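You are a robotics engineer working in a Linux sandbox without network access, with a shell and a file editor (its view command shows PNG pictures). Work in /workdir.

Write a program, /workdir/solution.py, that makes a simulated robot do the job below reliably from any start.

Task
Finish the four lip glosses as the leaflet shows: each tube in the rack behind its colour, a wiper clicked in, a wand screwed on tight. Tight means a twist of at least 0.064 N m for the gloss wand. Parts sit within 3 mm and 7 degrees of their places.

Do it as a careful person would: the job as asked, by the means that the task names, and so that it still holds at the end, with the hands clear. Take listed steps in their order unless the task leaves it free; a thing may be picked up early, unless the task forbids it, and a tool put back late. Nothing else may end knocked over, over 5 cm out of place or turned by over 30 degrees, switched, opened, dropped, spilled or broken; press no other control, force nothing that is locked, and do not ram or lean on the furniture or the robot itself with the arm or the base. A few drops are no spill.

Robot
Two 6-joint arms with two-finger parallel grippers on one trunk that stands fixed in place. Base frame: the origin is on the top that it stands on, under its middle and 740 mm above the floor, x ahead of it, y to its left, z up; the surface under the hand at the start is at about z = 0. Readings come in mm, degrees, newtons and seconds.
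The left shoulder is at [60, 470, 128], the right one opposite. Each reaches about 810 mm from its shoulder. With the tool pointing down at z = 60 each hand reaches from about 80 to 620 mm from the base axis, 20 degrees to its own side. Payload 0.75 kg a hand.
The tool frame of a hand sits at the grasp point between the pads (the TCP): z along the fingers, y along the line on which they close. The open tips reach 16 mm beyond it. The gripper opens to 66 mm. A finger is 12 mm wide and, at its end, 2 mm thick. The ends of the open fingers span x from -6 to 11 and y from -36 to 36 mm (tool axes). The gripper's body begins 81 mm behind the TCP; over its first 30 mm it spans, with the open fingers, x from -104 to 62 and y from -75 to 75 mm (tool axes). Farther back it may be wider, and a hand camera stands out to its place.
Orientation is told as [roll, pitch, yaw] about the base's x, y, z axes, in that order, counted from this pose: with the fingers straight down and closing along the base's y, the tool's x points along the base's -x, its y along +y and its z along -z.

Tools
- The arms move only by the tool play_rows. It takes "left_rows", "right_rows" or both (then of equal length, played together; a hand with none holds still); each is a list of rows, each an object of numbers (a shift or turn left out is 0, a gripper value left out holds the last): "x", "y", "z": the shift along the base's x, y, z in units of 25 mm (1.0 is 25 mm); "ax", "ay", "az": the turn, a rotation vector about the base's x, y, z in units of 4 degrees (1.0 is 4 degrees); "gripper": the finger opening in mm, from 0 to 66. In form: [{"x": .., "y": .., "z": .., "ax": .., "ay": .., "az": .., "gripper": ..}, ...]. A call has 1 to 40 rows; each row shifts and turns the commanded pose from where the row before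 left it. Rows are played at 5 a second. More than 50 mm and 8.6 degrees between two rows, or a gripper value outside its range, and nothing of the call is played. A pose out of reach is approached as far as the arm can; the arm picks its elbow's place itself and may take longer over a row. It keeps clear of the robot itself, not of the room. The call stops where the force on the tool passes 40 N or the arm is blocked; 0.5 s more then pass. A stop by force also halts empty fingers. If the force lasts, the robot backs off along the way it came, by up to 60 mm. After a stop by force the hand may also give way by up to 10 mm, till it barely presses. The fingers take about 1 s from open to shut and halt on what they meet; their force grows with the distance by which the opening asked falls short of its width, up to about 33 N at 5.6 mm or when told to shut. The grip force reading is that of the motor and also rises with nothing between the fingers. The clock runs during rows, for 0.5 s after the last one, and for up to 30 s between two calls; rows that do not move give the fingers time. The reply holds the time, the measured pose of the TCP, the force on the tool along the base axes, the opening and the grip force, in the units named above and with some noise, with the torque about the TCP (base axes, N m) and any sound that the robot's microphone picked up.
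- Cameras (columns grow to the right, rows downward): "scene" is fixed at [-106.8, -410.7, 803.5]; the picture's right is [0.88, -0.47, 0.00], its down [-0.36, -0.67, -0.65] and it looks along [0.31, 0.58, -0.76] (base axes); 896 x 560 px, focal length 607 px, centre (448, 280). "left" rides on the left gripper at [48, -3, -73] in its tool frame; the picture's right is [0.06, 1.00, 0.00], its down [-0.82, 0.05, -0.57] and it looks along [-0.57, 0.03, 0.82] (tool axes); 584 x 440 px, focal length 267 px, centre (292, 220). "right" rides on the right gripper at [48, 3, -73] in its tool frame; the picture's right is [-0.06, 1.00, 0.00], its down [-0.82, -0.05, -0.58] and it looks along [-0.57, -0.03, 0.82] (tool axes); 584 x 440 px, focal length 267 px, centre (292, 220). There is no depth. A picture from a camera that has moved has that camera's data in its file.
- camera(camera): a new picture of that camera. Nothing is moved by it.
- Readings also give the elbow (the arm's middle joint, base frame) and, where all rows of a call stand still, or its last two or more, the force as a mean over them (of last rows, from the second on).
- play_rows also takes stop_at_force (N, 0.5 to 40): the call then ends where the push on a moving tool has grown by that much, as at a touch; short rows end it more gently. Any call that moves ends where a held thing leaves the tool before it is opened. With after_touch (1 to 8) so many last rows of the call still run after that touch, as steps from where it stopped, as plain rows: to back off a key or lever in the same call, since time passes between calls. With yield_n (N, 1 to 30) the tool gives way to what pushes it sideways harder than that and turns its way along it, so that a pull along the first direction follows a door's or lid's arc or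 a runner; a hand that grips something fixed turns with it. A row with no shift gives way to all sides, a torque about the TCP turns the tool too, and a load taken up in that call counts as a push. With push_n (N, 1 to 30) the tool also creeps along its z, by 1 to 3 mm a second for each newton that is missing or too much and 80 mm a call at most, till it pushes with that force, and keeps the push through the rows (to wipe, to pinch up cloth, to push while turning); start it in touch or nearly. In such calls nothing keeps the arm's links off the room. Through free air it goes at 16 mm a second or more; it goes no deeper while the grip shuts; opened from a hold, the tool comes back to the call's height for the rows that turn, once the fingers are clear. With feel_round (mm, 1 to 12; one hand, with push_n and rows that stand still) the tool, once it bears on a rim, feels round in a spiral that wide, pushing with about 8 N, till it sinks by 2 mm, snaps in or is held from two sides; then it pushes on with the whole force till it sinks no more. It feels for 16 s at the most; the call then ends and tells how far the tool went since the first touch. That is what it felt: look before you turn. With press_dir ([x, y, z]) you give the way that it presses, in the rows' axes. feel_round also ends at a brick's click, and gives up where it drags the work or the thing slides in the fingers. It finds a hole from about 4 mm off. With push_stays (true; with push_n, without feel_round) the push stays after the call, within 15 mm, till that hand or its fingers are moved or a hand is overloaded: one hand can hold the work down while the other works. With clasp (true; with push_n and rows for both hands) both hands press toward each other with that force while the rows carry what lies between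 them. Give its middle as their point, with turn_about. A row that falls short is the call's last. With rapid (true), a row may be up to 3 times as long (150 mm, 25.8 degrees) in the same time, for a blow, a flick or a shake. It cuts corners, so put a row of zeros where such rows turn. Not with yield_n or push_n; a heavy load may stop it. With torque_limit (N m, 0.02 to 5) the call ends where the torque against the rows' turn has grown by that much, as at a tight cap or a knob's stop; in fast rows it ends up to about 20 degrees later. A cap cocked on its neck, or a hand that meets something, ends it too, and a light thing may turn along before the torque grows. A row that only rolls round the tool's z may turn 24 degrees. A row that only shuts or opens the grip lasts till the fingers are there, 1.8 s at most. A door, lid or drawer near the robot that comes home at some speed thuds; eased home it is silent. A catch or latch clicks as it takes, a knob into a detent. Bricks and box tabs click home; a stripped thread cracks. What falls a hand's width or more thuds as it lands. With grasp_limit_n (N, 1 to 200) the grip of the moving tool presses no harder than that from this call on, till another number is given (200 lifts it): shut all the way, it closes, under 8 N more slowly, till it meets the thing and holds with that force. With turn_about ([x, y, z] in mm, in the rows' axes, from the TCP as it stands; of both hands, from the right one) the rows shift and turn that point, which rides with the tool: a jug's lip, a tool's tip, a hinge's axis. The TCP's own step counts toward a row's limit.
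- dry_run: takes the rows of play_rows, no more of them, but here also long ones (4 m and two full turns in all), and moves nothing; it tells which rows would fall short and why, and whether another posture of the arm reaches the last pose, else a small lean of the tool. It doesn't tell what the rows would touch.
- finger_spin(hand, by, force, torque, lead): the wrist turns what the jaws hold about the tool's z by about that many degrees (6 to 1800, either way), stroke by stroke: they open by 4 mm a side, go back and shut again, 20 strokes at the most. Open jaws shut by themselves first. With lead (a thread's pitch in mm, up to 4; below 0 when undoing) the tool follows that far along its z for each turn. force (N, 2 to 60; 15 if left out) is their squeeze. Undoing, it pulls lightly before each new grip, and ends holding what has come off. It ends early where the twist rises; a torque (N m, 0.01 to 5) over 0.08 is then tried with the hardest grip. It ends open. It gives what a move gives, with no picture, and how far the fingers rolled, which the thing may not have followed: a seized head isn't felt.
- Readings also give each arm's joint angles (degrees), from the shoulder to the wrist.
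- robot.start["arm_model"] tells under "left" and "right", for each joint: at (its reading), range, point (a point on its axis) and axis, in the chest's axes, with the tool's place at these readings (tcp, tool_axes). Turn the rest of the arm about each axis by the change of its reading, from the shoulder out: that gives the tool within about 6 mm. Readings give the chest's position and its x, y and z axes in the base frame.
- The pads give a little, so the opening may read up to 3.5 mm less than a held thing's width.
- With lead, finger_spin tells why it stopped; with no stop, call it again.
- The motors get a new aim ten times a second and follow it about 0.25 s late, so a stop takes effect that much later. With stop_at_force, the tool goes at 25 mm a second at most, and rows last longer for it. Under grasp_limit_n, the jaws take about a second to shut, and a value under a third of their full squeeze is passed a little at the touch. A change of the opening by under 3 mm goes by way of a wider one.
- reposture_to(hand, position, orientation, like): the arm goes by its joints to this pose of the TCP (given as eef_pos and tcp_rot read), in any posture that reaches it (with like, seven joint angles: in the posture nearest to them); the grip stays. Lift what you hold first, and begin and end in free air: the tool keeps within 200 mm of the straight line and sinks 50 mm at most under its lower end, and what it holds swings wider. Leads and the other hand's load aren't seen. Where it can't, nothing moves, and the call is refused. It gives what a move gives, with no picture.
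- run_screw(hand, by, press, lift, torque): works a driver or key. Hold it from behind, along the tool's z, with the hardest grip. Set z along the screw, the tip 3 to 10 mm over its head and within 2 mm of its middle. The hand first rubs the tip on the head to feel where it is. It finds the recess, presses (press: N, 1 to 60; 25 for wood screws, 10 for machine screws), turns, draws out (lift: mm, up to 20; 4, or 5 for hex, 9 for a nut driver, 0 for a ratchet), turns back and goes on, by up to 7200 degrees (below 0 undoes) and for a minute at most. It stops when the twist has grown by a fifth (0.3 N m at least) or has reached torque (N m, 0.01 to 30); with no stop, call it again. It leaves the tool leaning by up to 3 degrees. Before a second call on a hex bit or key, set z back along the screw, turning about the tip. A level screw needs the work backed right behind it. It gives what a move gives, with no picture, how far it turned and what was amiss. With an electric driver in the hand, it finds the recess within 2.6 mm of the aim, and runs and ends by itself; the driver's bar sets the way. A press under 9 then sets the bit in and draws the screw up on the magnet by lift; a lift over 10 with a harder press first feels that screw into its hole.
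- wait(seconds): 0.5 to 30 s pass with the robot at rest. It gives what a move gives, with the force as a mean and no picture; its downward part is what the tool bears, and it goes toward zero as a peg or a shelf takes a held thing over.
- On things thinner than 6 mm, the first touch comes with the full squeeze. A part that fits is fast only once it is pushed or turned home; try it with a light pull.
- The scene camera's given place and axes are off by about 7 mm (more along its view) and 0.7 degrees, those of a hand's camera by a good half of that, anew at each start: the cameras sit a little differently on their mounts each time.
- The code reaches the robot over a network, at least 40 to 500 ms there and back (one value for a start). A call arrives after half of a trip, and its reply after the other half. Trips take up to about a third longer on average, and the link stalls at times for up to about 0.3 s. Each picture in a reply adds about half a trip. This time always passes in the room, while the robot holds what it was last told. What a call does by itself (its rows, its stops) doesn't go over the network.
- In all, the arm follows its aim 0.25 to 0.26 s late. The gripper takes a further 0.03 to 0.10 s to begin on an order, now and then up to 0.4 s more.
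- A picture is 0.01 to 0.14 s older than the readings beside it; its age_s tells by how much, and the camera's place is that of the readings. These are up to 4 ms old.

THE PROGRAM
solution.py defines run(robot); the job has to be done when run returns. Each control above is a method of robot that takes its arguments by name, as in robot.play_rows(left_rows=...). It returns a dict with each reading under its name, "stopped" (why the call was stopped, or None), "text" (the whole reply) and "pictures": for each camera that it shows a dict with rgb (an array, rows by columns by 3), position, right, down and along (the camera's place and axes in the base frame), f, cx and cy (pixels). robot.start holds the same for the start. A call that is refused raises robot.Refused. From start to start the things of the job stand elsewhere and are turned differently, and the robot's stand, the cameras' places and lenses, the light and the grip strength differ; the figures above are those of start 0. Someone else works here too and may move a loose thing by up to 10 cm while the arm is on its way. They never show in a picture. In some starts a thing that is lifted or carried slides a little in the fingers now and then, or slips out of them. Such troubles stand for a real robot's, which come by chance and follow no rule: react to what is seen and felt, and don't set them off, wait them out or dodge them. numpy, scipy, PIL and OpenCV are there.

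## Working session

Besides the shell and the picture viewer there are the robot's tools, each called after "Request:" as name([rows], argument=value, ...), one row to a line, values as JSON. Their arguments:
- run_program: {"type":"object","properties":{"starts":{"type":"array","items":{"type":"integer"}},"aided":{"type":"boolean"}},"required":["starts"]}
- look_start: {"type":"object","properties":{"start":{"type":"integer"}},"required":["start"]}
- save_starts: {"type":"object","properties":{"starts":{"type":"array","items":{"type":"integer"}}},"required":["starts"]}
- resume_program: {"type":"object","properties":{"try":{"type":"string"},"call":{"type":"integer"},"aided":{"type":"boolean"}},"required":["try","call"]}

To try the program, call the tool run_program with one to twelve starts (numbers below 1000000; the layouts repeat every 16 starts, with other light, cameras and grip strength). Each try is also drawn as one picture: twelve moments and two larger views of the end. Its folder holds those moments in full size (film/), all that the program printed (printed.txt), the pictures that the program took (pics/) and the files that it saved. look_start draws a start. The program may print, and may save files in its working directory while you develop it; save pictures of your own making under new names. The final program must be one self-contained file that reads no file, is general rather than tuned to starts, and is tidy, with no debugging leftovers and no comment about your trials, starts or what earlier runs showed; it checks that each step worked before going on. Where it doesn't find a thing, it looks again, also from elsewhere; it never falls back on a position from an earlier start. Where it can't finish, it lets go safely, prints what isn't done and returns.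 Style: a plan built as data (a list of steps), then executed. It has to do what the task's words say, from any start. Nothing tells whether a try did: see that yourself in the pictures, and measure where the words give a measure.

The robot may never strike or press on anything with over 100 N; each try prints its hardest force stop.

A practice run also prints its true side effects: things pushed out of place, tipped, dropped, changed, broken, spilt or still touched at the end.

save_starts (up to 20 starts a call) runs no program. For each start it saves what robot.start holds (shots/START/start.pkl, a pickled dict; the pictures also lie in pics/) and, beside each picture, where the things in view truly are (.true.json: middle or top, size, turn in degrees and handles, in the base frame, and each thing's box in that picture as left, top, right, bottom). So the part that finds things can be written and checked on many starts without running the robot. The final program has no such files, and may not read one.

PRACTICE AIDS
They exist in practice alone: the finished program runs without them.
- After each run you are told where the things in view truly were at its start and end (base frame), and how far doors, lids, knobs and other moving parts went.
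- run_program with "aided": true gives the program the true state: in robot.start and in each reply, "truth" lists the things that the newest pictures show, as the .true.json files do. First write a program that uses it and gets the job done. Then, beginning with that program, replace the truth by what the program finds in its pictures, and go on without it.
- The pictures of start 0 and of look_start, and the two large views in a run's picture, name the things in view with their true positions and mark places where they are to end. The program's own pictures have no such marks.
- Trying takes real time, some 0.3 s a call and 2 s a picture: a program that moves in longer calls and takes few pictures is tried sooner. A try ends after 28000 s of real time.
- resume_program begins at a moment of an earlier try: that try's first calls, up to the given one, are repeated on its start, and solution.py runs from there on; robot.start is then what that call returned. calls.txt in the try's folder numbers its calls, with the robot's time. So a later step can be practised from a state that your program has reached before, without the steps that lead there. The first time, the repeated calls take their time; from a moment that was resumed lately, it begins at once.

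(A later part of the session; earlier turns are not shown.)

View /tmp/m0.png

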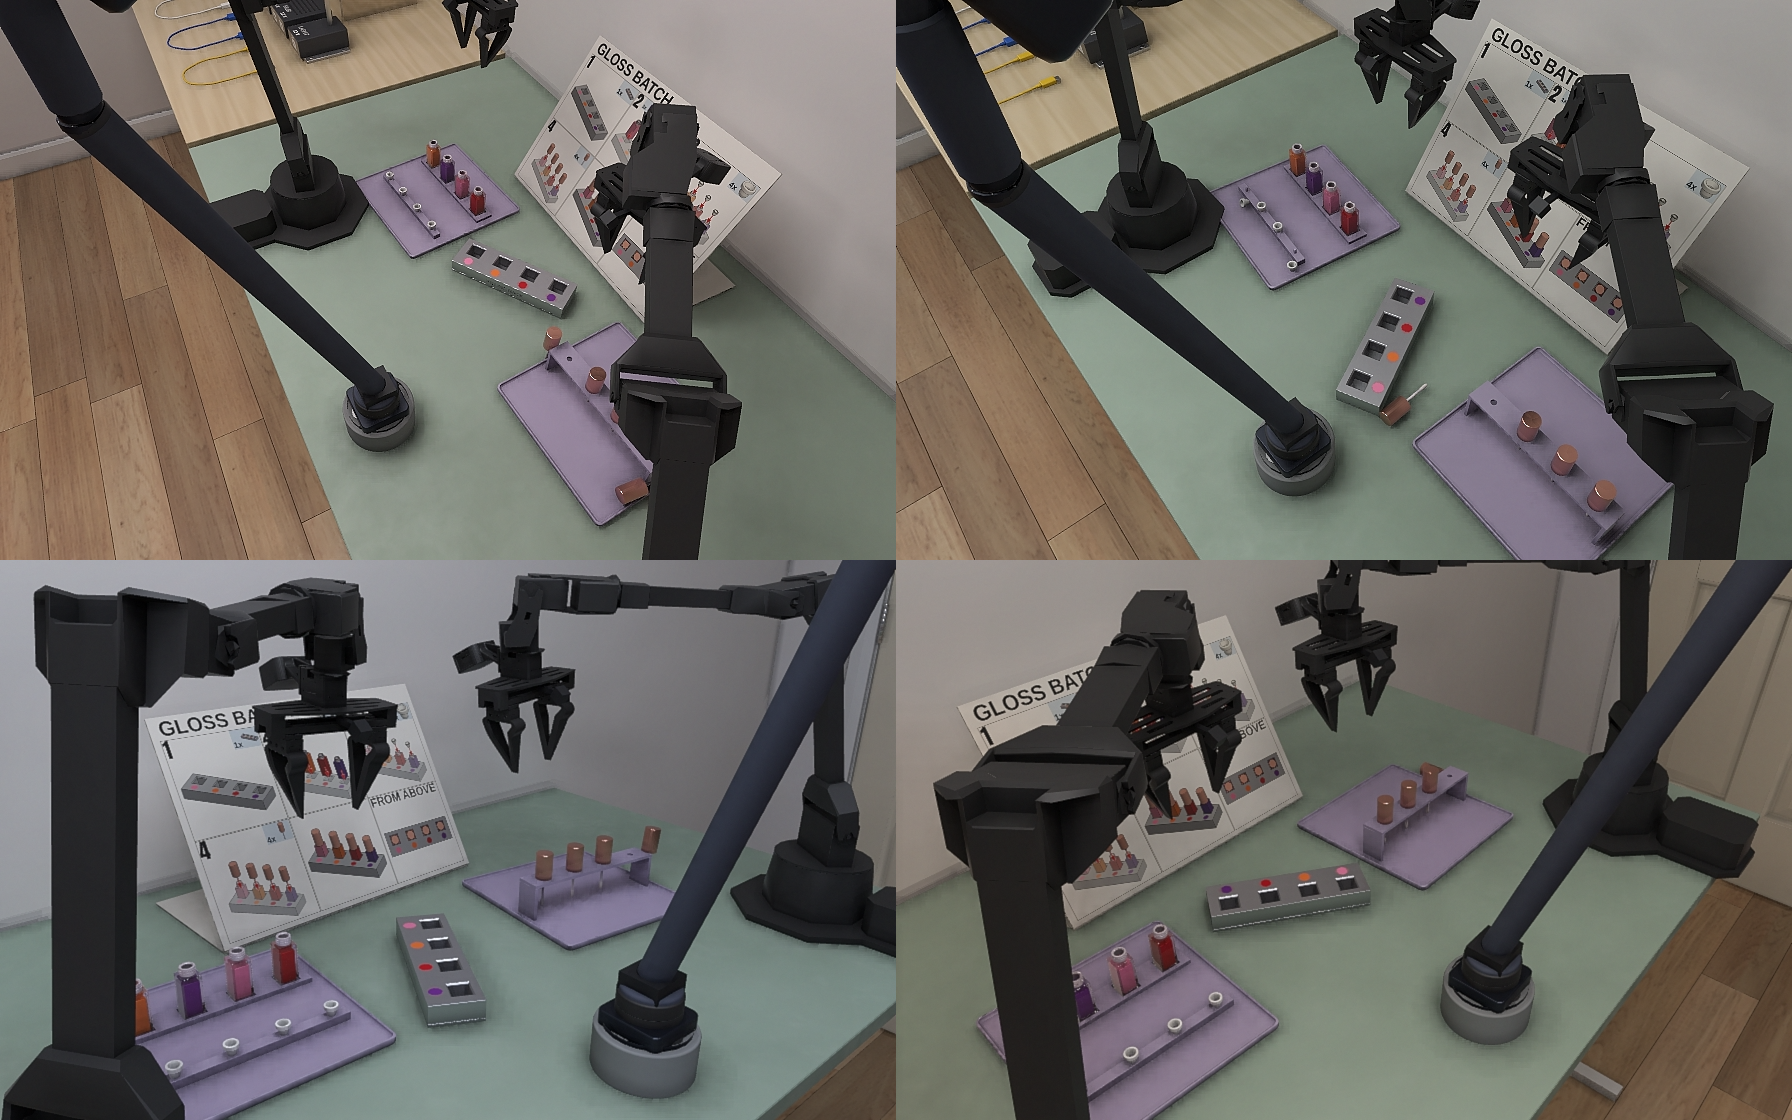

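```bash
cd /workdir; python3 -c "
import json,pickle
for s in range(16):
    t=json.load(open(f'shots/{s}/pics/000_scene.true.json'))['things']
    st=pickle.load(open(f'shots/{s}/start.pkl','rb'))
    P=st['pictures']
    print('---',s, st['left_eef_pos'],st['right_eef_pos'], P['scene']['position'], P['scene']['f'], P['left']['f'], P['right']['f'], st['chest position'], st['arm_model']['left']['point'][1], st['arm_model']['right']['point'][1])
    for x in t:
        print('  ',x['name'],x['centre'],'yaw',x['yaw'],'tilt',x['tilt'],x['foot_top_z'], '' if 'box' in x else 'hidden')
"
```

```text
--- 0 [360.7, 382.9, 297.5] [349.5, -35.4, 214.8] [-106.8 -410.7  803.5] 607.4 267.1 267.1 [-0.2, 0.2, 127.9] [60.0, 470.0, 0.0] [60.0, -470.0, 0.0]
   filling rack [306.0, 134.0, 14.0] yaw -59.0 tilt 0 [0.0, 27.0] 
   pink gloss tube [331.0, 364.0, 35.0] yaw -86.0 tilt 0 [5.0, 64.0] 
   orange gloss tube [324.0, 471.0, 35.0] yaw -86.0 tilt 0 [5.0, 64.0] 
   red gloss tube [335.0, 310.0, 35.0] yaw -86.0 tilt 0 [5.0, 64.0] 
   purple gloss tube [327.0, 417.0, 35.0] yaw -86.0 tilt 0 [5.0, 64.0] 
   white wiper [224.0, 465.0, 21.0] yaw 94.0 tilt 0 [15.0, 27.0] 
   gloss wand [270.0, -27.0, 39.0] yaw 114.0 tilt 3 [-1.0, 79.0] 
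   white wiper [228.0, 411.0, 21.0] yaw 94.0 tilt 0 [15.0, 27.0] 
   gloss wand [278.0, -120.0, 52.0] yaw 93.0 tilt 0 [13.0, 91.0] 
   white wiper [231.0, 357.0, 21.0] yaw 94.0 tilt 0 [15.0, 27.0] 
   gloss wand [281.0, -174.0, 52.0] yaw 93.0 tilt 0 [13.0, 91.0] 
   white wiper [235.0, 303.0, 21.0] yaw 94.0 tilt 0 [15.0, 27.0] 
   gloss wand [269.0, -258.0, 18.0] yaw -99.0 tilt 92 [0.0, 35.0] 
   wand tray [299.0, -146.0, 28.0] yaw -87.0 tilt 0 [0.0, 55.0] 
   tube tray [284.0, 388.0, 11.0] yaw -86.0 tilt 0 [0.0, 22.0] 
   gloss leaflet [547.0, 160.0, 133.0] yaw -91.0 tilt 0 [0.0, 265.0] 
--- 1 [349.1, 230.8, 245.2] [348.5, -49.3, 216.0] [-176.1 -336.4  812.7] 706.1 267.1 267.1 [-0.2, -0.1, 128.1] [60.0, 470.0, 0.0] [60.0, -470.0, 0.0]
   filling rack [197.0, 56.0, 14.0] yaw 28.0 tilt 0 [0.0, 27.0] 
   pink gloss tube [298.0, 315.0, 35.0] yaw -96.0 tilt 0 [5.0, 64.0] 
   orange gloss tube [309.0, 422.0, 35.0] yaw -96.0 tilt 0 [5.0, 64.0] 
   red gloss tube [293.0, 261.0, 35.0] yaw -96.0 tilt 0 [5.0, 64.0] 
   purple gloss tube [303.0, 369.0, 35.0] yaw -96.0 tilt 0 [5.0, 64.0] 
   white wiper [193.0, 414.0, 11.0] yaw -6.0 tilt 72 [3.0, 20.0] 
   gloss wand [159.0, -29.0, 12.0] yaw -86.0 tilt 90 [-4.0, 27.0] 
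   white wiper [204.0, 378.0, 21.0] yaw 84.0 tilt 0 [15.0, 27.0] 
   gloss wand [225.0, -168.0, 52.0] yaw 90.0 tilt 0 [13.0, 91.0] 
   white wiper [199.0, 325.0, 21.0] yaw 84.0 tilt 0 [15.0, 27.0] 
   gloss wand [225.0, -222.0, 52.0] yaw 90.0 tilt 0 [13.0, 91.0] 
   white wiper [174.0, 253.0, 11.0] yaw -46.0 tilt 0 [5.0, 17.0] 
   gloss wand [225.0, -276.0, 52.0] yaw 90.0 tilt 0 [13.0, 91.0] 
   gloss leaflet [522.0, 67.0, 133.0] yaw -89.0 tilt 0 [0.0, 265.0] 
   wand tray [245.0, -195.0, 28.0] yaw -90.0 tilt 0 [0.0, 55.0] 
   tube tray [256.0, 346.0, 11.0] yaw -96.0 tilt 0 [0.0, 22.0] 
--- 2 [323.0, 142.3, 217.3] [316.8, -154.6, 218.2] [-348.6  549.9  461.7] 769.3 267.1 267.1 [0.0, -0.1, 128.2] [60.0, 470.0, 0.0] [60.0, -470.0, 0.0]
   filling rack [255.0, 47.0, 14.0] yaw 152.0 tilt 0 [0.0, 27.0] 
   pink gloss tube [344.0, 248.0, 35.0] yaw -92.0 tilt 0 [5.0, 64.0] 
   orange gloss tube [347.0, 356.0, 35.0] yaw -92.0 tilt 0 [5.0, 64.0] 
   red gloss tube [342.0, 194.0, 35.0] yaw -92.0 tilt 0 [5.0, 64.0] 
   purple gloss tube [345.0, 302.0, 35.0] yaw -92.0 tilt 0 [5.0, 64.0] 
   white wiper [247.0, 359.0, 21.0] yaw 88.0 tilt 0 [15.0, 27.0] 
   gloss wand [287.0, -164.0, 52.0] yaw 83.0 tilt 0 [13.0, 91.0] 
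   white wiper [245.0, 305.0, 21.0] yaw 88.0 tilt 0 [15.0, 27.0] 
   gloss wand [281.0, -218.0, 52.0] yaw 83.0 tilt 0 [13.0, 91.0] 
   white wiper [244.0, 251.0, 21.0] yaw 88.0 tilt 0 [15.0, 27.0] 
   gloss wand [274.0, -271.0, 52.0] yaw 83.0 tilt 0 [13.0, 91.0] 
   white wiper [242.0, 197.0, 21.0] yaw 88.0 tilt 0 [15.0, 27.0] 
   gloss wand [260.0, -358.0, 51.0] yaw 145.0 tilt 7 [11.0, 92.0] 
   wand tray [297.0, -247.0, 28.0] yaw -97.0 tilt 0 [0.0, 55.0] 
   tube tray [300.0, 276.0, 11.0] yaw -92.0 tilt 0 [0.0, 22.0] 
   gloss leaflet [561.0, 13.0, 133.0] yaw -86.0 tilt 0 [0.0, 265.0] 
--- 3 [329.0, 128.4, 217.2] [323.1, -139.7, 217.4] [-263.9  564.9  663.2] 769.3 267.1 267.1 [-0.1, -0.1, 128.0] [60.0, 470.0, 0.0] [60.0, -470.0, 0.0]
   filling rack [297.0, 11.0, 14.0] yaw 56.0 tilt 0 [0.0, 27.0] 
   pink gloss tube [329.0, 247.0, 35.0] yaw -94.0 tilt 0 [5.0, 64.0] 
   orange gloss tube [337.0, 355.0, 35.0] yaw -94.0 tilt 0 [5.0, 64.0] hidden
   red gloss tube [325.0, 193.0, 35.0] yaw -94.0 tilt 0 [5.0, 64.0] 
   purple gloss tube [333.0, 301.0, 35.0] yaw -94.0 tilt 0 [5.0, 64.0] 
   gloss wand [275.0, -164.0, 52.0] yaw 90.0 tilt 0 [13.0, 91.0] 
   white wiper [233.0, 309.0, 21.0] yaw 86.0 tilt 0 [15.0, 27.0] 
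   gloss wand [275.0, -218.0, 52.0] yaw 90.0 tilt 0 [13.0, 91.0] 
   white wiper [229.0, 255.0, 21.0] yaw 86.0 tilt 0 [15.0, 27.0] 
   gloss wand [275.0, -272.0, 52.0] yaw 90.0 tilt 0 [13.0, 91.0] 
   white wiper [225.0, 201.0, 21.0] yaw 86.0 tilt 0 [15.0, 27.0] 
   gloss wand [322.0, -381.0, 12.0] yaw 92.0 tilt 91 [-2.0, 26.0] 
   wand tray [295.0, -245.0, 28.0] yaw -90.0 tilt 0 [0.0, 55.0] 
   tube tray [286.0, 277.0, 11.0] yaw -94.0 tilt 0 [0.0, 22.0] 
   gloss leaflet [559.0, 17.0, 133.0] yaw -90.0 tilt 0 [0.0, 265.0] 
--- 4 [303.3, 289.1, 288.6] [286.6, -2.9, 215.6] [ 93.6 844.7 615.2] 725.9 267.1 267.1 [-0.2, 0.0, 127.9] [60.0, 470.0, 0.0] [60.0, -470.0, 0.0]
   filling rack [353.0, 129.0, 14.0] yaw 161.0 tilt 0 [0.0, 27.0] 
   pink gloss tube [392.0, 387.0, 35.0] yaw -89.0 tilt 0 [5.0, 64.0] 
   orange gloss tube [390.0, 495.0, 35.0] yaw -89.0 tilt 0 [5.0, 64.0] 
   red gloss tube [393.0, 333.0, 35.0] yaw -89.0 tilt 0 [5.0, 64.0] 
   purple gloss tube [391.0, 441.0, 35.0] yaw -89.0 tilt 0 [5.0, 64.0] 
   white wiper [290.0, 493.0, 21.0] yaw 91.0 tilt 0 [15.0, 27.0] 
   gloss wand [294.0, -84.0, 17.0] yaw 121.0 tilt 90 [5.0, 28.0] 
   white wiper [291.0, 439.0, 21.0] yaw 91.0 tilt 0 [15.0, 27.0] 
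   gloss wand [286.0, -142.0, 52.0] yaw 100.0 tilt 0 [13.0, 91.0] 
   white wiper [292.0, 385.0, 21.0] yaw 91.0 tilt 0 [15.0, 27.0] 
   gloss wand [295.0, -195.0, 52.0] yaw 100.0 tilt 0 [13.0, 91.0] 
   white wiper [293.0, 331.0, 21.0] yaw 91.0 tilt 0 [15.0, 27.0] 
   gloss wand [305.0, -249.0, 52.0] yaw 100.0 tilt 0 [13.0, 91.0] 
   wand tray [310.0, -165.0, 28.0] yaw -80.0 tilt 0 [0.0, 55.0] 
   tube tray [346.0, 413.0, 11.0] yaw -89.0 tilt 0 [0.0, 22.0] 
   gloss leaflet [612.0, 117.0, 133.0] yaw -89.0 tilt 0 [0.0, 265.0] 
--- 5 [343.2, 79.3, 216.6] [313.7, -160.9, 218.4] [  89.6 -549.6  839.6] 625.1 267.1 267.1 [0.1, -0.0, 128.0] [60.0, 470.0, 0.0] [60.0, -470.0, 0.0]
   filling rack [214.0, -13.0, 14.0] yaw -20.0 tilt 0 [0.0, 27.0] 
   pink gloss tube [386.0, 226.0, 35.0] yaw -93.0 tilt 0 [5.0, 64.0] 
   orange gloss tube [391.0, 334.0, 35.0] yaw -93.0 tilt 0 [5.0, 64.0] 
   red gloss tube [384.0, 172.0, 35.0] yaw -93.0 tilt 0 [5.0, 64.0] 
   purple gloss tube [389.0, 280.0, 35.0] yaw -93.0 tilt 0 [5.0, 64.0] 
   white wiper [292.0, 339.0, 21.0] yaw 87.0 tilt 0 [15.0, 27.0] 
   gloss wand [336.0, -144.0, 12.0] yaw -8.0 tilt 90 [-1.0, 24.0] 
   white wiper [289.0, 285.0, 21.0] yaw 87.0 tilt 0 [15.0, 27.0] 
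   gloss wand [329.0, -263.0, 52.0] yaw 88.0 tilt 0 [13.0, 91.0] 
   white wiper [286.0, 231.0, 21.0] yaw 87.0 tilt 0 [15.0, 27.0] 
   gloss wand [327.0, -317.0, 52.0] yaw 88.0 tilt 0 [13.0, 91.0] 
   white wiper [284.0, 177.0, 21.0] yaw 87.0 tilt 0 [15.0, 27.0] 
   gloss wand [324.0, -371.0, 52.0] yaw 88.0 tilt 0 [13.0, 91.0] 
   wand tray [348.0, -291.0, 28.0] yaw -92.0 tilt 0 [0.0, 55.0] 
   tube tray [343.0, 255.0, 11.0] yaw -93.0 tilt 0 [0.0, 22.0] 
   gloss leaflet [600.0, -83.0, 133.0] yaw -92.0 tilt 0 [0.0, 265.0] 
--- 6 [290.3, 203.5, 291.1] [286.1, -19.7, 214.8] [-198.7  734.5 1187.8] 769.3 267.1 267.1 [-0.1, 0.1, 128.2] [60.0, 470.0, 0.0] [60.0, -470.0, 0.0]
   filling rack [291.0, 97.0, 14.0] yaw -90.0 tilt 0 [0.0, 27.0] 
   pink gloss tube [325.0, 369.0, 35.0] yaw -88.0 tilt 0 [5.0, 64.0] 
   orange gloss tube [323.0, 477.0, 35.0] yaw -88.0 tilt 0 [5.0, 64.0] 
   red gloss tube [327.0, 315.0, 35.0] yaw -88.0 tilt 0 [5.0, 64.0] 
   purple gloss tube [324.0, 423.0, 35.0] yaw -88.0 tilt 0 [5.0, 64.0] 
   white wiper [223.0, 474.0, 21.0] yaw 92.0 tilt 0 [15.0, 27.0] 
   gloss wand [267.0, -62.0, 52.0] yaw 90.0 tilt 0 [13.0, 91.0] 
   white wiper [224.0, 420.0, 21.0] yaw 92.0 tilt 0 [15.0, 27.0] 
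   gloss wand [267.0, -116.0, 52.0] yaw 90.0 tilt 0 [13.0, 91.0] 
   white wiper [226.0, 366.0, 21.0] yaw 92.0 tilt 0 [15.0, 27.0] 
   gloss wand [267.0, -170.0, 52.0] yaw 90.0 tilt 0 [13.0, 91.0] 
   white wiper [227.0, 312.0, 21.0] yaw 92.0 tilt 0 [15.0, 27.0] hidden
   gloss wand [322.0, -303.0, 12.0] yaw 108.0 tilt 91 [-1.0, 25.0] 
   wand tray [287.0, -143.0, 28.0] yaw -90.0 tilt 0 [0.0, 55.0] 
   gloss leaflet [524.0, 97.0, 133.0] yaw -90.0 tilt 0 [0.0, 265.0] 
   tube tray [280.0, 395.0, 11.0] yaw -88.0 tilt 0 [0.0, 22.0] 
--- 7 [320.4, 149.4, 217.4] [315.1, -158.5, 217.5] [  24.4  -36.7 1024.2] 747.3 267.1 267.1 [0.0, -0.1, 128.0] [60.0, 470.0, 0.0] [60.0, -470.0, 0.0]
   filling rack [269.0, 8.0, 14.0] yaw -92.0 tilt 0 [0.0, 27.0] 
   pink gloss tube [346.0, 289.0, 35.0] yaw -83.0 tilt 0 [5.0, 64.0] 
   orange gloss tube [333.0, 396.0, 35.0] yaw -83.0 tilt 0 [5.0, 64.0] 
   red gloss tube [353.0, 235.0, 35.0] yaw -83.0 tilt 0 [5.0, 64.0] 
   purple gloss tube [339.0, 343.0, 35.0] yaw -83.0 tilt 0 [5.0, 64.0] 
   white wiper [236.0, 410.0, 12.0] yaw 16.0 tilt 78 [0.0, 23.0] 
   gloss wand [270.0, -185.0, 52.0] yaw 87.0 tilt 0 [13.0, 91.0] 
   white wiper [240.0, 330.0, 21.0] yaw 97.0 tilt 0 [15.0, 27.0] 
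   gloss wand [255.0, -242.0, 17.0] yaw 88.0 tilt 90 [4.0, 29.0] 
   white wiper [247.0, 277.0, 21.0] yaw 97.0 tilt 0 [15.0, 27.0] 
   gloss wand [265.0, -293.0, 52.0] yaw 87.0 tilt 0 [13.0, 91.0] 
   white wiper [253.0, 223.0, 21.0] yaw 97.0 tilt 0 [15.0, 27.0] 
   gloss wand [262.0, -347.0, 52.0] yaw 87.0 tilt 0 [13.0, 91.0] 
   wand tray [286.0, -267.0, 28.0] yaw -93.0 tilt 0 [0.0, 55.0] 
   tube tray [298.0, 310.0, 11.0] yaw -83.0 tilt 0 [0.0, 22.0] 
   gloss leaflet [570.0, -86.0, 133.0] yaw -92.0 tilt 0 [0.0, 265.0] 
--- 8 [332.1, 254.9, 278.7] [342.5, -78.3, 216.7] [ 87.1 843.4 448. ] 665.6 267.1 267.1 [0.0, -0.2, 128.1] [60.0, 470.0, 0.0] [60.0, -470.0, 0.0]
   filling rack [230.0, 72.0, 14.0] yaw -26.0 tilt 0 [0.0, 27.0] 
   pink gloss tube [333.0, 301.0, 35.0] yaw -92.0 tilt 0 [5.0, 64.0] 
   orange gloss tube [336.0, 409.0, 35.0] yaw -92.0 tilt 0 [5.0, 64.0] 
   red gloss tube [331.0, 247.0, 35.0] yaw -92.0 tilt 0 [5.0, 64.0] 
   purple gloss tube [335.0, 355.0, 35.0] yaw -92.0 tilt 0 [5.0, 64.0] 
   white wiper [237.0, 412.0, 21.0] yaw 88.0 tilt 0 [15.0, 27.0] 
   gloss wand [264.0, -136.0, 52.0] yaw 88.0 tilt 0 [13.0, 91.0] 
   white wiper [235.0, 358.0, 21.0] yaw 88.0 tilt 0 [15.0, 27.0] 
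   gloss wand [262.0, -190.0, 52.0] yaw 88.0 tilt 0 [13.0, 91.0] 
   white wiper [252.0, 296.0, 11.0] yaw 3.0 tilt 0 [5.0, 17.0] 
   gloss wand [260.0, -244.0, 52.0] yaw 88.0 tilt 0 [13.0, 91.0] 
   white wiper [231.0, 251.0, 21.0] yaw 88.0 tilt 0 [15.0, 27.0] 
   gloss wand [257.0, -298.0, 52.0] yaw 88.0 tilt 0 [13.0, 91.0] 
   wand tray [281.0, -218.0, 28.0] yaw -92.0 tilt 0 [0.0, 55.0] 
   gloss leaflet [557.0, 57.0, 133.0] yaw -94.0 tilt 0 [0.0, 265.0] 
   tube tray [289.0, 330.0, 11.0] yaw -92.0 tilt 0 [0.0, 22.0] 
--- 9 [284.7, 45.9, 262.7] [397.0, -247.3, 217.1] [   7.1 -182.4 1006.5] 725.0 267.1 267.1 [0.0, -0.1, 128.0] [60.0, 470.0, 0.0] [60.0, -470.0, 0.0]
   filling rack [275.0, -29.0, 14.0] yaw -114.0 tilt 0 [0.0, 27.0] 
   pink gloss tube [336.0, 235.0, 35.0] yaw -89.0 tilt 0 [5.0, 64.0] 
   orange gloss tube [334.0, 343.0, 35.0] yaw -89.0 tilt 0 [5.0, 64.0] 
   red gloss tube [337.0, 181.0, 35.0] yaw -89.0 tilt 0 [5.0, 64.0] 
   purple gloss tube [335.0, 289.0, 35.0] yaw -89.0 tilt 0 [5.0, 64.0] 
   white wiper [234.0, 340.0, 21.0] yaw 91.0 tilt 0 [15.0, 27.0] 
   gloss wand [258.0, -232.0, 52.0] yaw 91.0 tilt 0 [13.0, 91.0] 
   white wiper [235.0, 286.0, 21.0] yaw 91.0 tilt 0 [15.0, 27.0] 
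   gloss wand [259.0, -286.0, 52.0] yaw 91.0 tilt 0 [13.0, 91.0] 
   white wiper [218.0, 252.0, 11.0] yaw -114.0 tilt 0 [5.0, 17.0] 
   gloss wand [260.0, -340.0, 52.0] yaw 91.0 tilt 0 [13.0, 91.0] 
   white wiper [237.0, 178.0, 21.0] yaw 91.0 tilt 0 [15.0, 27.0] 
   gloss wand [261.0, -394.0, 52.0] yaw 91.0 tilt 0 [13.0, 91.0] 
   gloss leaflet [548.0, -126.0, 133.0] yaw -90.0 tilt 0 [0.0, 265.0] 
   wand tray [279.0, -313.0, 28.0] yaw -89.0 tilt 0 [0.0, 55.0] 
   tube tray [290.0, 261.0, 11.0] yaw -89.0 tilt 0 [0.0, 22.0] 
--- 10 [318.0, 154.2, 245.7] [335.1, -107.4, 216.9] [-251.   -17.4 1286.8] 769.3 267.1 267.1 [-0.1, 0.1, 128.1] [60.0, 470.0, 0.0] [60.0, -470.0, 0.0]
   filling rack [263.0, 45.0, 14.0] yaw 22.0 tilt 0 [0.0, 27.0] 
   pink gloss tube [332.0, 253.0, 35.0] yaw -87.0 tilt 0 [5.0, 64.0] 
   orange gloss tube [327.0, 361.0, 35.0] yaw -87.0 tilt 0 [5.0, 64.0] 
   red gloss tube [334.0, 199.0, 35.0] yaw -87.0 tilt 0 [5.0, 64.0] 
   purple gloss tube [330.0, 307.0, 35.0] yaw -87.0 tilt 0 [5.0, 64.0] 
   white wiper [227.0, 356.0, 21.0] yaw 93.0 tilt 0 [15.0, 27.0] 
   gloss wand [312.0, -84.0, 12.0] yaw -87.0 tilt 91 [-5.0, 28.0] 
   white wiper [230.0, 302.0, 21.0] yaw 93.0 tilt 0 [15.0, 27.0] 
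   gloss wand [246.0, -246.0, 52.0] yaw 77.0 tilt 0 [13.0, 91.0] 
   white wiper [232.0, 248.0, 21.0] yaw 93.0 tilt 0 [15.0, 27.0] 
   gloss wand [234.0, -299.0, 52.0] yaw 77.0 tilt 0 [13.0, 91.0] 
   white wiper [234.0, 195.0, 21.0] yaw 93.0 tilt 0 [15.0, 27.0] 
   gloss wand [221.0, -352.0, 52.0] yaw 77.0 tilt 0 [13.0, 91.0] 
   gloss leaflet [536.0, -100.0, 133.0] yaw -85.0 tilt 0 [0.0, 265.0] 
   tube tray [286.0, 278.0, 11.0] yaw -87.0 tilt 0 [0.0, 22.0] 
   wand tray [260.0, -277.0, 28.0] yaw -103.0 tilt 0 [0.0, 55.0] 
--- 11 [332.0, 119.7, 217.0] [301.4, -183.6, 261.3] [ 60.1 768.7 507.7] 620.2 267.1 267.1 [-0.0, -0.1, 128.0] [60.0, 470.0, 0.0] [60.0, -470.0, 0.0]
   filling rack [273.0, 6.0, 14.0] yaw 63.0 tilt 0 [0.0, 27.0] 
   pink gloss tube [350.0, 240.0, 35.0] yaw -86.0 tilt 0 [5.0, 64.0] 
   orange gloss tube [343.0, 348.0, 35.0] yaw -86.0 tilt 0 [5.0, 64.0] 
   red gloss tube [353.0, 186.0, 35.0] yaw -86.0 tilt 0 [5.0, 64.0] 
   purple gloss tube [346.0, 294.0, 35.0] yaw -86.0 tilt 0 [5.0, 64.0] 
   white wiper [226.0, 360.0, 11.0] yaw -135.0 tilt 0 [5.0, 17.0] 
   gloss wand [275.0, -164.0, 52.0] yaw 90.0 tilt 0 [13.0, 91.0] 
   white wiper [247.0, 288.0, 21.0] yaw 94.0 tilt 0 [15.0, 27.0] 
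   gloss wand [275.0, -218.0, 52.0] yaw 90.0 tilt 0 [13.0, 91.0] 
   white wiper [250.0, 234.0, 21.0] yaw 94.0 tilt 0 [15.0, 27.0] 
   gloss wand [275.0, -272.0, 52.0] yaw 90.0 tilt 0 [13.0, 91.0] 
   white wiper [253.0, 180.0, 21.0] yaw 94.0 tilt 0 [15.0, 27.0] 
   gloss wand [223.0, -376.0, 12.0] yaw -77.0 tilt 91 [-3.0, 27.0] hidden
   tube tray [303.0, 264.0, 11.0] yaw -86.0 tilt 0 [0.0, 22.0] 
   wand tray [295.0, -245.0, 28.0] yaw -90.0 tilt 0 [0.0, 55.0] 
   gloss leaflet [562.0, 21.0, 133.0] yaw -89.0 tilt 0 [0.0, 265.0] 
--- 12 [326.9, 132.8, 217.7] [309.8, -169.6, 265.4] [-372.4 -706.3  895.1] 769.3 267.1 267.1 [-0.1, -0.1, 128.1] [60.0, 470.0, 0.0] [60.0, -470.0, 0.0]
   filling rack [248.0, 14.0, 14.0] yaw 45.0 tilt 0 [0.0, 27.0] 
   pink gloss tube [322.0, 252.0, 35.0] yaw -87.0 tilt 0 [5.0, 64.0] 
   orange gloss tube [316.0, 360.0, 35.0] yaw -87.0 tilt 0 [5.0, 64.0] 
   red gloss tube [324.0, 198.0, 35.0] yaw -87.0 tilt 0 [5.0, 64.0] 
   purple gloss tube [319.0, 306.0, 35.0] yaw -87.0 tilt 0 [5.0, 64.0] 
   white wiper [216.0, 355.0, 21.0] yaw 93.0 tilt 0 [15.0, 27.0] 
   gloss wand [290.0, -156.0, 52.0] yaw 83.0 tilt 0 [13.0, 91.0] 
   white wiper [233.0, 281.0, 12.0] yaw 19.0 tilt 11 [4.0, 19.0] 
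   gloss wand [284.0, -209.0, 52.0] yaw 83.0 tilt 0 [13.0, 91.0] 
   white wiper [222.0, 247.0, 21.0] yaw 93.0 tilt 0 [15.0, 27.0] 
   gloss wand [277.0, -263.0, 52.0] yaw 83.0 tilt 0 [13.0, 91.0] 
   white wiper [225.0, 193.0, 21.0] yaw 93.0 tilt 0 [15.0, 27.0] 
   gloss wand [270.0, -317.0, 52.0] yaw 83.0 tilt 0 [13.0, 91.0] hidden
   tube tray [275.0, 277.0, 11.0] yaw -87.0 tilt 0 [0.0, 22.0] 
   wand tray [300.0, -239.0, 28.0] yaw -97.0 tilt 0 [0.0, 55.0] 
   gloss leaflet [559.0, -73.0, 133.0] yaw -92.0 tilt 0 [0.0, 265.0] 
--- 13 [332.2, 121.2, 261.1] [311.0, -167.8, 284.0] [ 56.1 820.1 392.2] 769.3 267.1 267.1 [0.0, -0.0, 127.9] [60.0, 470.0, 0.0] [60.0, -470.0, 0.0]
   filling rack [294.0, 31.0, 14.0] yaw 132.0 tilt 0 [0.0, 27.0] 
   pink gloss tube [323.0, 244.0, 35.0] yaw -88.0 tilt 0 [5.0, 64.0] 
   orange gloss tube [319.0, 352.0, 35.0] yaw -88.0 tilt 0 [5.0, 64.0] 
   red gloss tube [325.0, 190.0, 35.0] yaw -88.0 tilt 0 [5.0, 64.0] 
   purple gloss tube [321.0, 298.0, 35.0] yaw -88.0 tilt 0 [5.0, 64.0] 
   white wiper [219.0, 348.0, 21.0] yaw 92.0 tilt 0 [15.0, 27.0] 
   gloss wand [276.0, -181.0, 52.0] yaw 85.0 tilt 0 [13.0, 91.0] 
   white wiper [221.0, 294.0, 21.0] yaw 92.0 tilt 0 [15.0, 27.0] 
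   gloss wand [271.0, -235.0, 52.0] yaw 85.0 tilt 0 [13.0, 91.0] 
   white wiper [223.0, 240.0, 21.0] yaw 92.0 tilt 0 [15.0, 27.0] 
   gloss wand [266.0, -289.0, 52.0] yaw 85.0 tilt 0 [13.0, 91.0] 
   white wiper [225.0, 186.0, 21.0] yaw 92.0 tilt 0 [15.0, 27.0] 
   gloss wand [296.0, -409.0, 12.0] yaw 70.0 tilt 91 [-5.0, 29.0] hidden
   gloss leaflet [535.0, 48.0, 133.0] yaw -89.0 tilt 0 [0.0, 265.0] 
   wand tray [289.0, -263.0, 28.0] yaw -95.0 tilt 0 [0.0, 55.0] 
   tube tray [277.0, 270.0, 11.0] yaw -88.0 tilt 0 [0.0, 22.0] 
--- 14 [318.6, 152.8, 262.0] [307.8, -173.1, 278.5] [-280.6  494.4  727.5] 761.3 267.1 267.1 [0.1, 0.1, 128.2] [60.0, 470.0, 0.0] [60.0, -470.0, 0.0]
   filling rack [267.0, -23.0, 14.0] yaw 148.0 tilt 0 [0.0, 27.0] 
   pink gloss tube [332.0, 293.0, 35.0] yaw -99.0 tilt 0 [5.0, 64.0] 
   orange gloss tube [349.0, 399.0, 35.0] yaw -99.0 tilt 0 [5.0, 64.0] hidden
   red gloss tube [324.0, 239.0, 35.0] yaw -99.0 tilt 0 [5.0, 64.0] 
   purple gloss tube [340.0, 346.0, 35.0] yaw -99.0 tilt 0 [5.0, 64.0] 
   white wiper [250.0, 415.0, 21.0] yaw 81.0 tilt 0 [15.0, 27.0] hidden
   gloss wand [275.0, -165.0, 52.0] yaw 91.0 tilt 0 [13.0, 91.0] 
   white wiper [242.0, 361.0, 21.0] yaw 81.0 tilt 0 [15.0, 27.0] 
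   gloss wand [276.0, -219.0, 52.0] yaw 91.0 tilt 0 [13.0, 91.0] 
   white wiper [233.0, 308.0, 21.0] yaw 81.0 tilt 0 [15.0, 27.0] 
   gloss wand [277.0, -273.0, 52.0] yaw 91.0 tilt 0 [13.0, 91.0] 
   white wiper [225.0, 255.0, 21.0] yaw 81.0 tilt 0 [15.0, 27.0] 
   gloss wand [274.0, -369.0, 38.0] yaw 40.0 tilt 11 [-3.0, 80.0] 
   wand tray [297.0, -245.0, 28.0] yaw -89.0 tilt 0 [0.0, 55.0] 
   tube tray [292.0, 326.0, 11.0] yaw -99.0 tilt 0 [0.0, 22.0] 
   gloss leaflet [561.0, 9.0, 133.0] yaw -87.0 tilt 0 [0.0, 265.0] 
--- 15 [327.3, 131.5, 217.2] [347.9, -230.7, 218.8] [-279.9 -533.5  624.6] 769.3 267.1 267.1 [-0.1, -0.0, 127.9] [60.0, 470.0, 0.0] [60.0, -470.0, 0.0]
   filling rack [209.0, -68.0, 14.0] yaw -3.0 tilt 0 [0.0, 27.0] 
   pink gloss tube [340.0, 275.0, 35.0] yaw -93.0 tilt 0 [5.0, 64.0] 
   orange gloss tube [346.0, 383.0, 35.0] yaw -93.0 tilt 0 [5.0, 64.0] 
   red gloss tube [338.0, 221.0, 35.0] yaw -93.0 tilt 0 [5.0, 64.0] 
   purple gloss tube [343.0, 329.0, 35.0] yaw -93.0 tilt 0 [5.0, 64.0] 
   white wiper [246.0, 388.0, 21.0] yaw 87.0 tilt 0 [15.0, 27.0] 
   gloss wand [279.0, -190.0, 52.0] yaw 93.0 tilt 0 [13.0, 91.0] 
   white wiper [243.0, 334.0, 21.0] yaw 87.0 tilt 0 [15.0, 27.0] 
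   gloss wand [283.0, -244.0, 52.0] yaw 93.0 tilt 0 [13.0, 91.0] 
   white wiper [240.0, 280.0, 21.0] yaw 87.0 tilt 0 [15.0, 27.0] 
   gloss wand [286.0, -298.0, 52.0] yaw 93.0 tilt 0 [13.0, 91.0] 
   white wiper [238.0, 226.0, 21.0] yaw 87.0 tilt 0 [15.0, 27.0] 
   gloss wand [289.0, -352.0, 52.0] yaw 93.0 tilt 0 [13.0, 91.0] 
   wand tray [304.0, -270.0, 28.0] yaw -87.0 tilt 0 [0.0, 55.0] 
   tube tray [297.0, 304.0, 11.0] yaw -93.0 tilt 0 [0.0, 22.0] 
   gloss leaflet [564.0, -46.0, 133.0] yaw -93.0 tilt 0 [0.0, 265.0] 
```

View /tmp/m1.png

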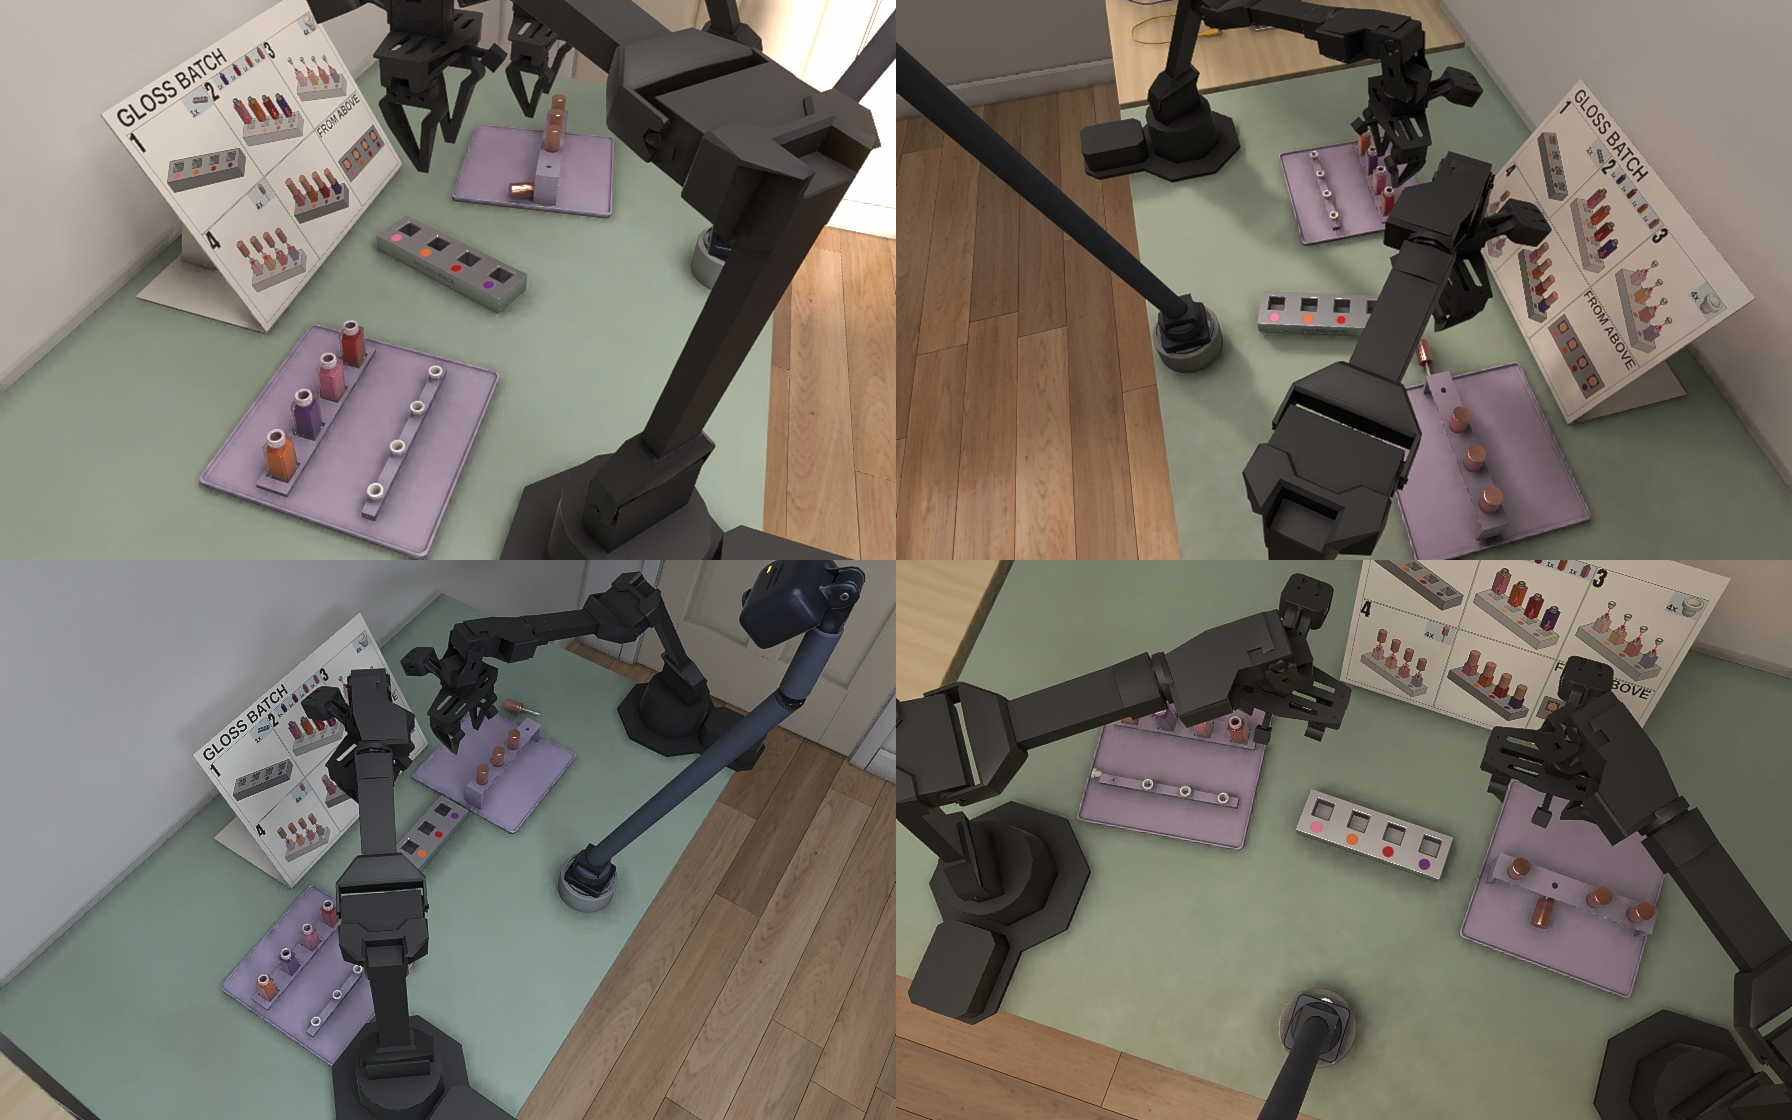

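View /tmp/m2.png

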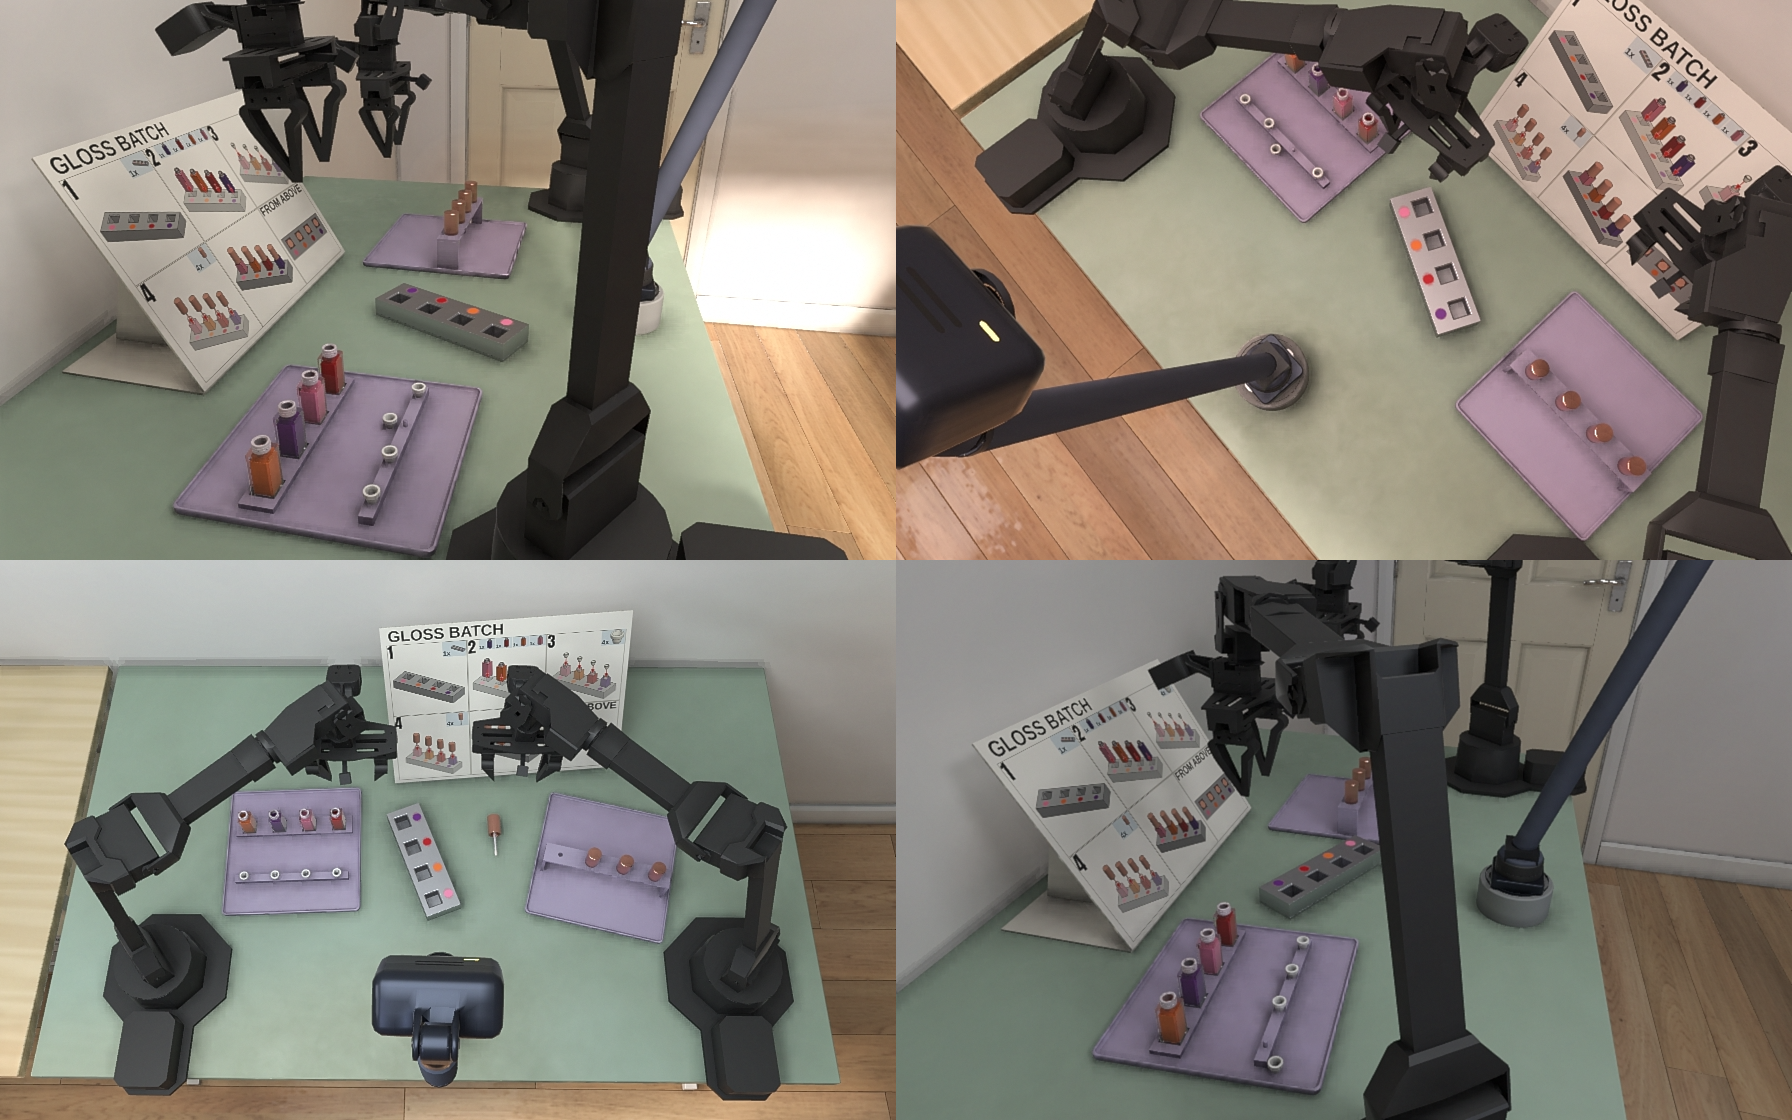

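View /tmp/m3.png

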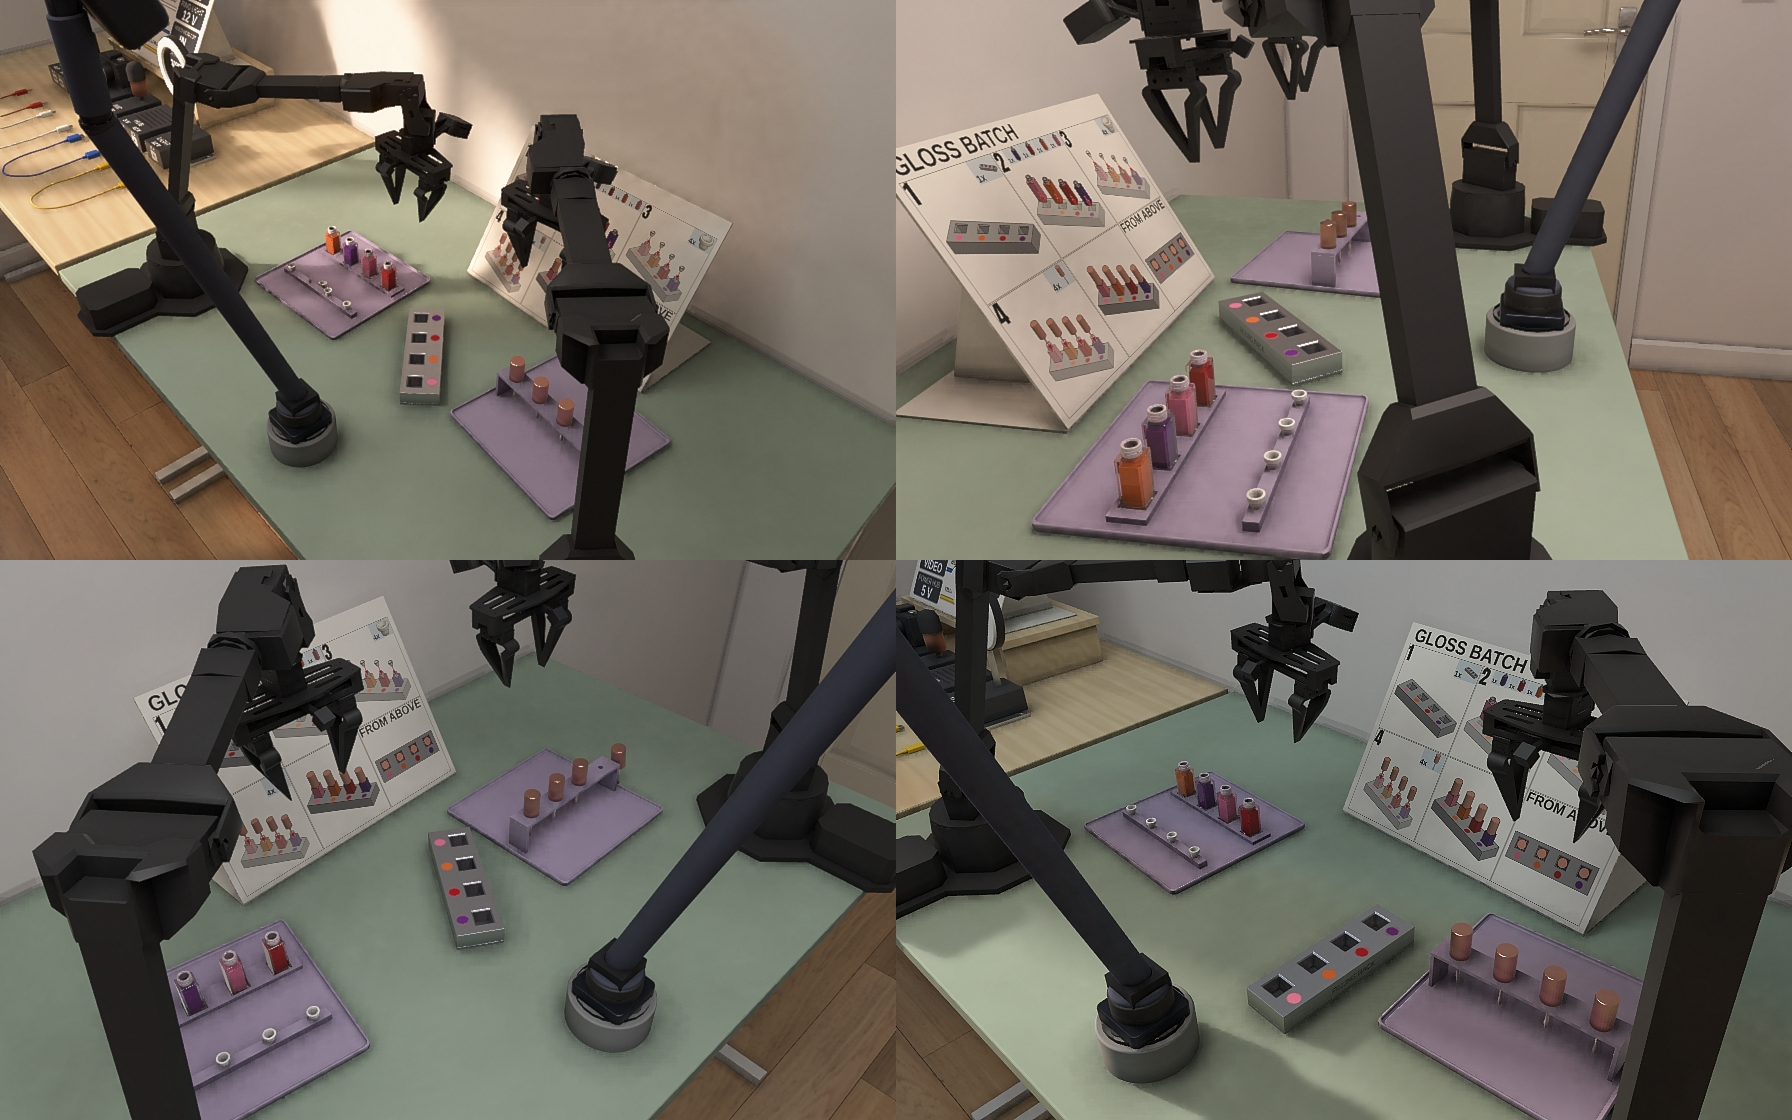

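```bash
cd /workdir; cat > solution.py <<'EOF'
import os, sys, time, pickle
import numpy as np
def run(robot):
    print(os.getcwd(), os.listdir('.'), sys.version, os.path.exists('/workdir/shots'))
    print([m for m in dir(robot) if not m.startswith('_')])
    print(robot.start.keys())
    t=time.time()
    r=robot.wait(seconds=3)
    print(time.time()-t, r.keys(), r['text'])
    t=time.time()
    r=robot.camera(camera='scene')
    print(time.time()-t, r.keys(), r['text'])
    for x in r.get('truth',[]): print(x)
    t=time.time()
    r=robot.play_rows(right_rows=[{'x':-1,'y':-1}]*4)
    print(time.time()-t, r.keys(), r['text'], r['pictures'].keys())
    t=time.time()
    r=robot.dry_run(right_rows=[{'x':-1,'y':-1}]*4)
    print(time.time()-t, r.keys(), r['text'])
    t=time.time()
    r=robot.camera(camera='right')
    print(time.time()-t, r.keys(), r['text'])
    for x in r.get('truth',[]): print(x)
EOF
```

```text
(no output)
```

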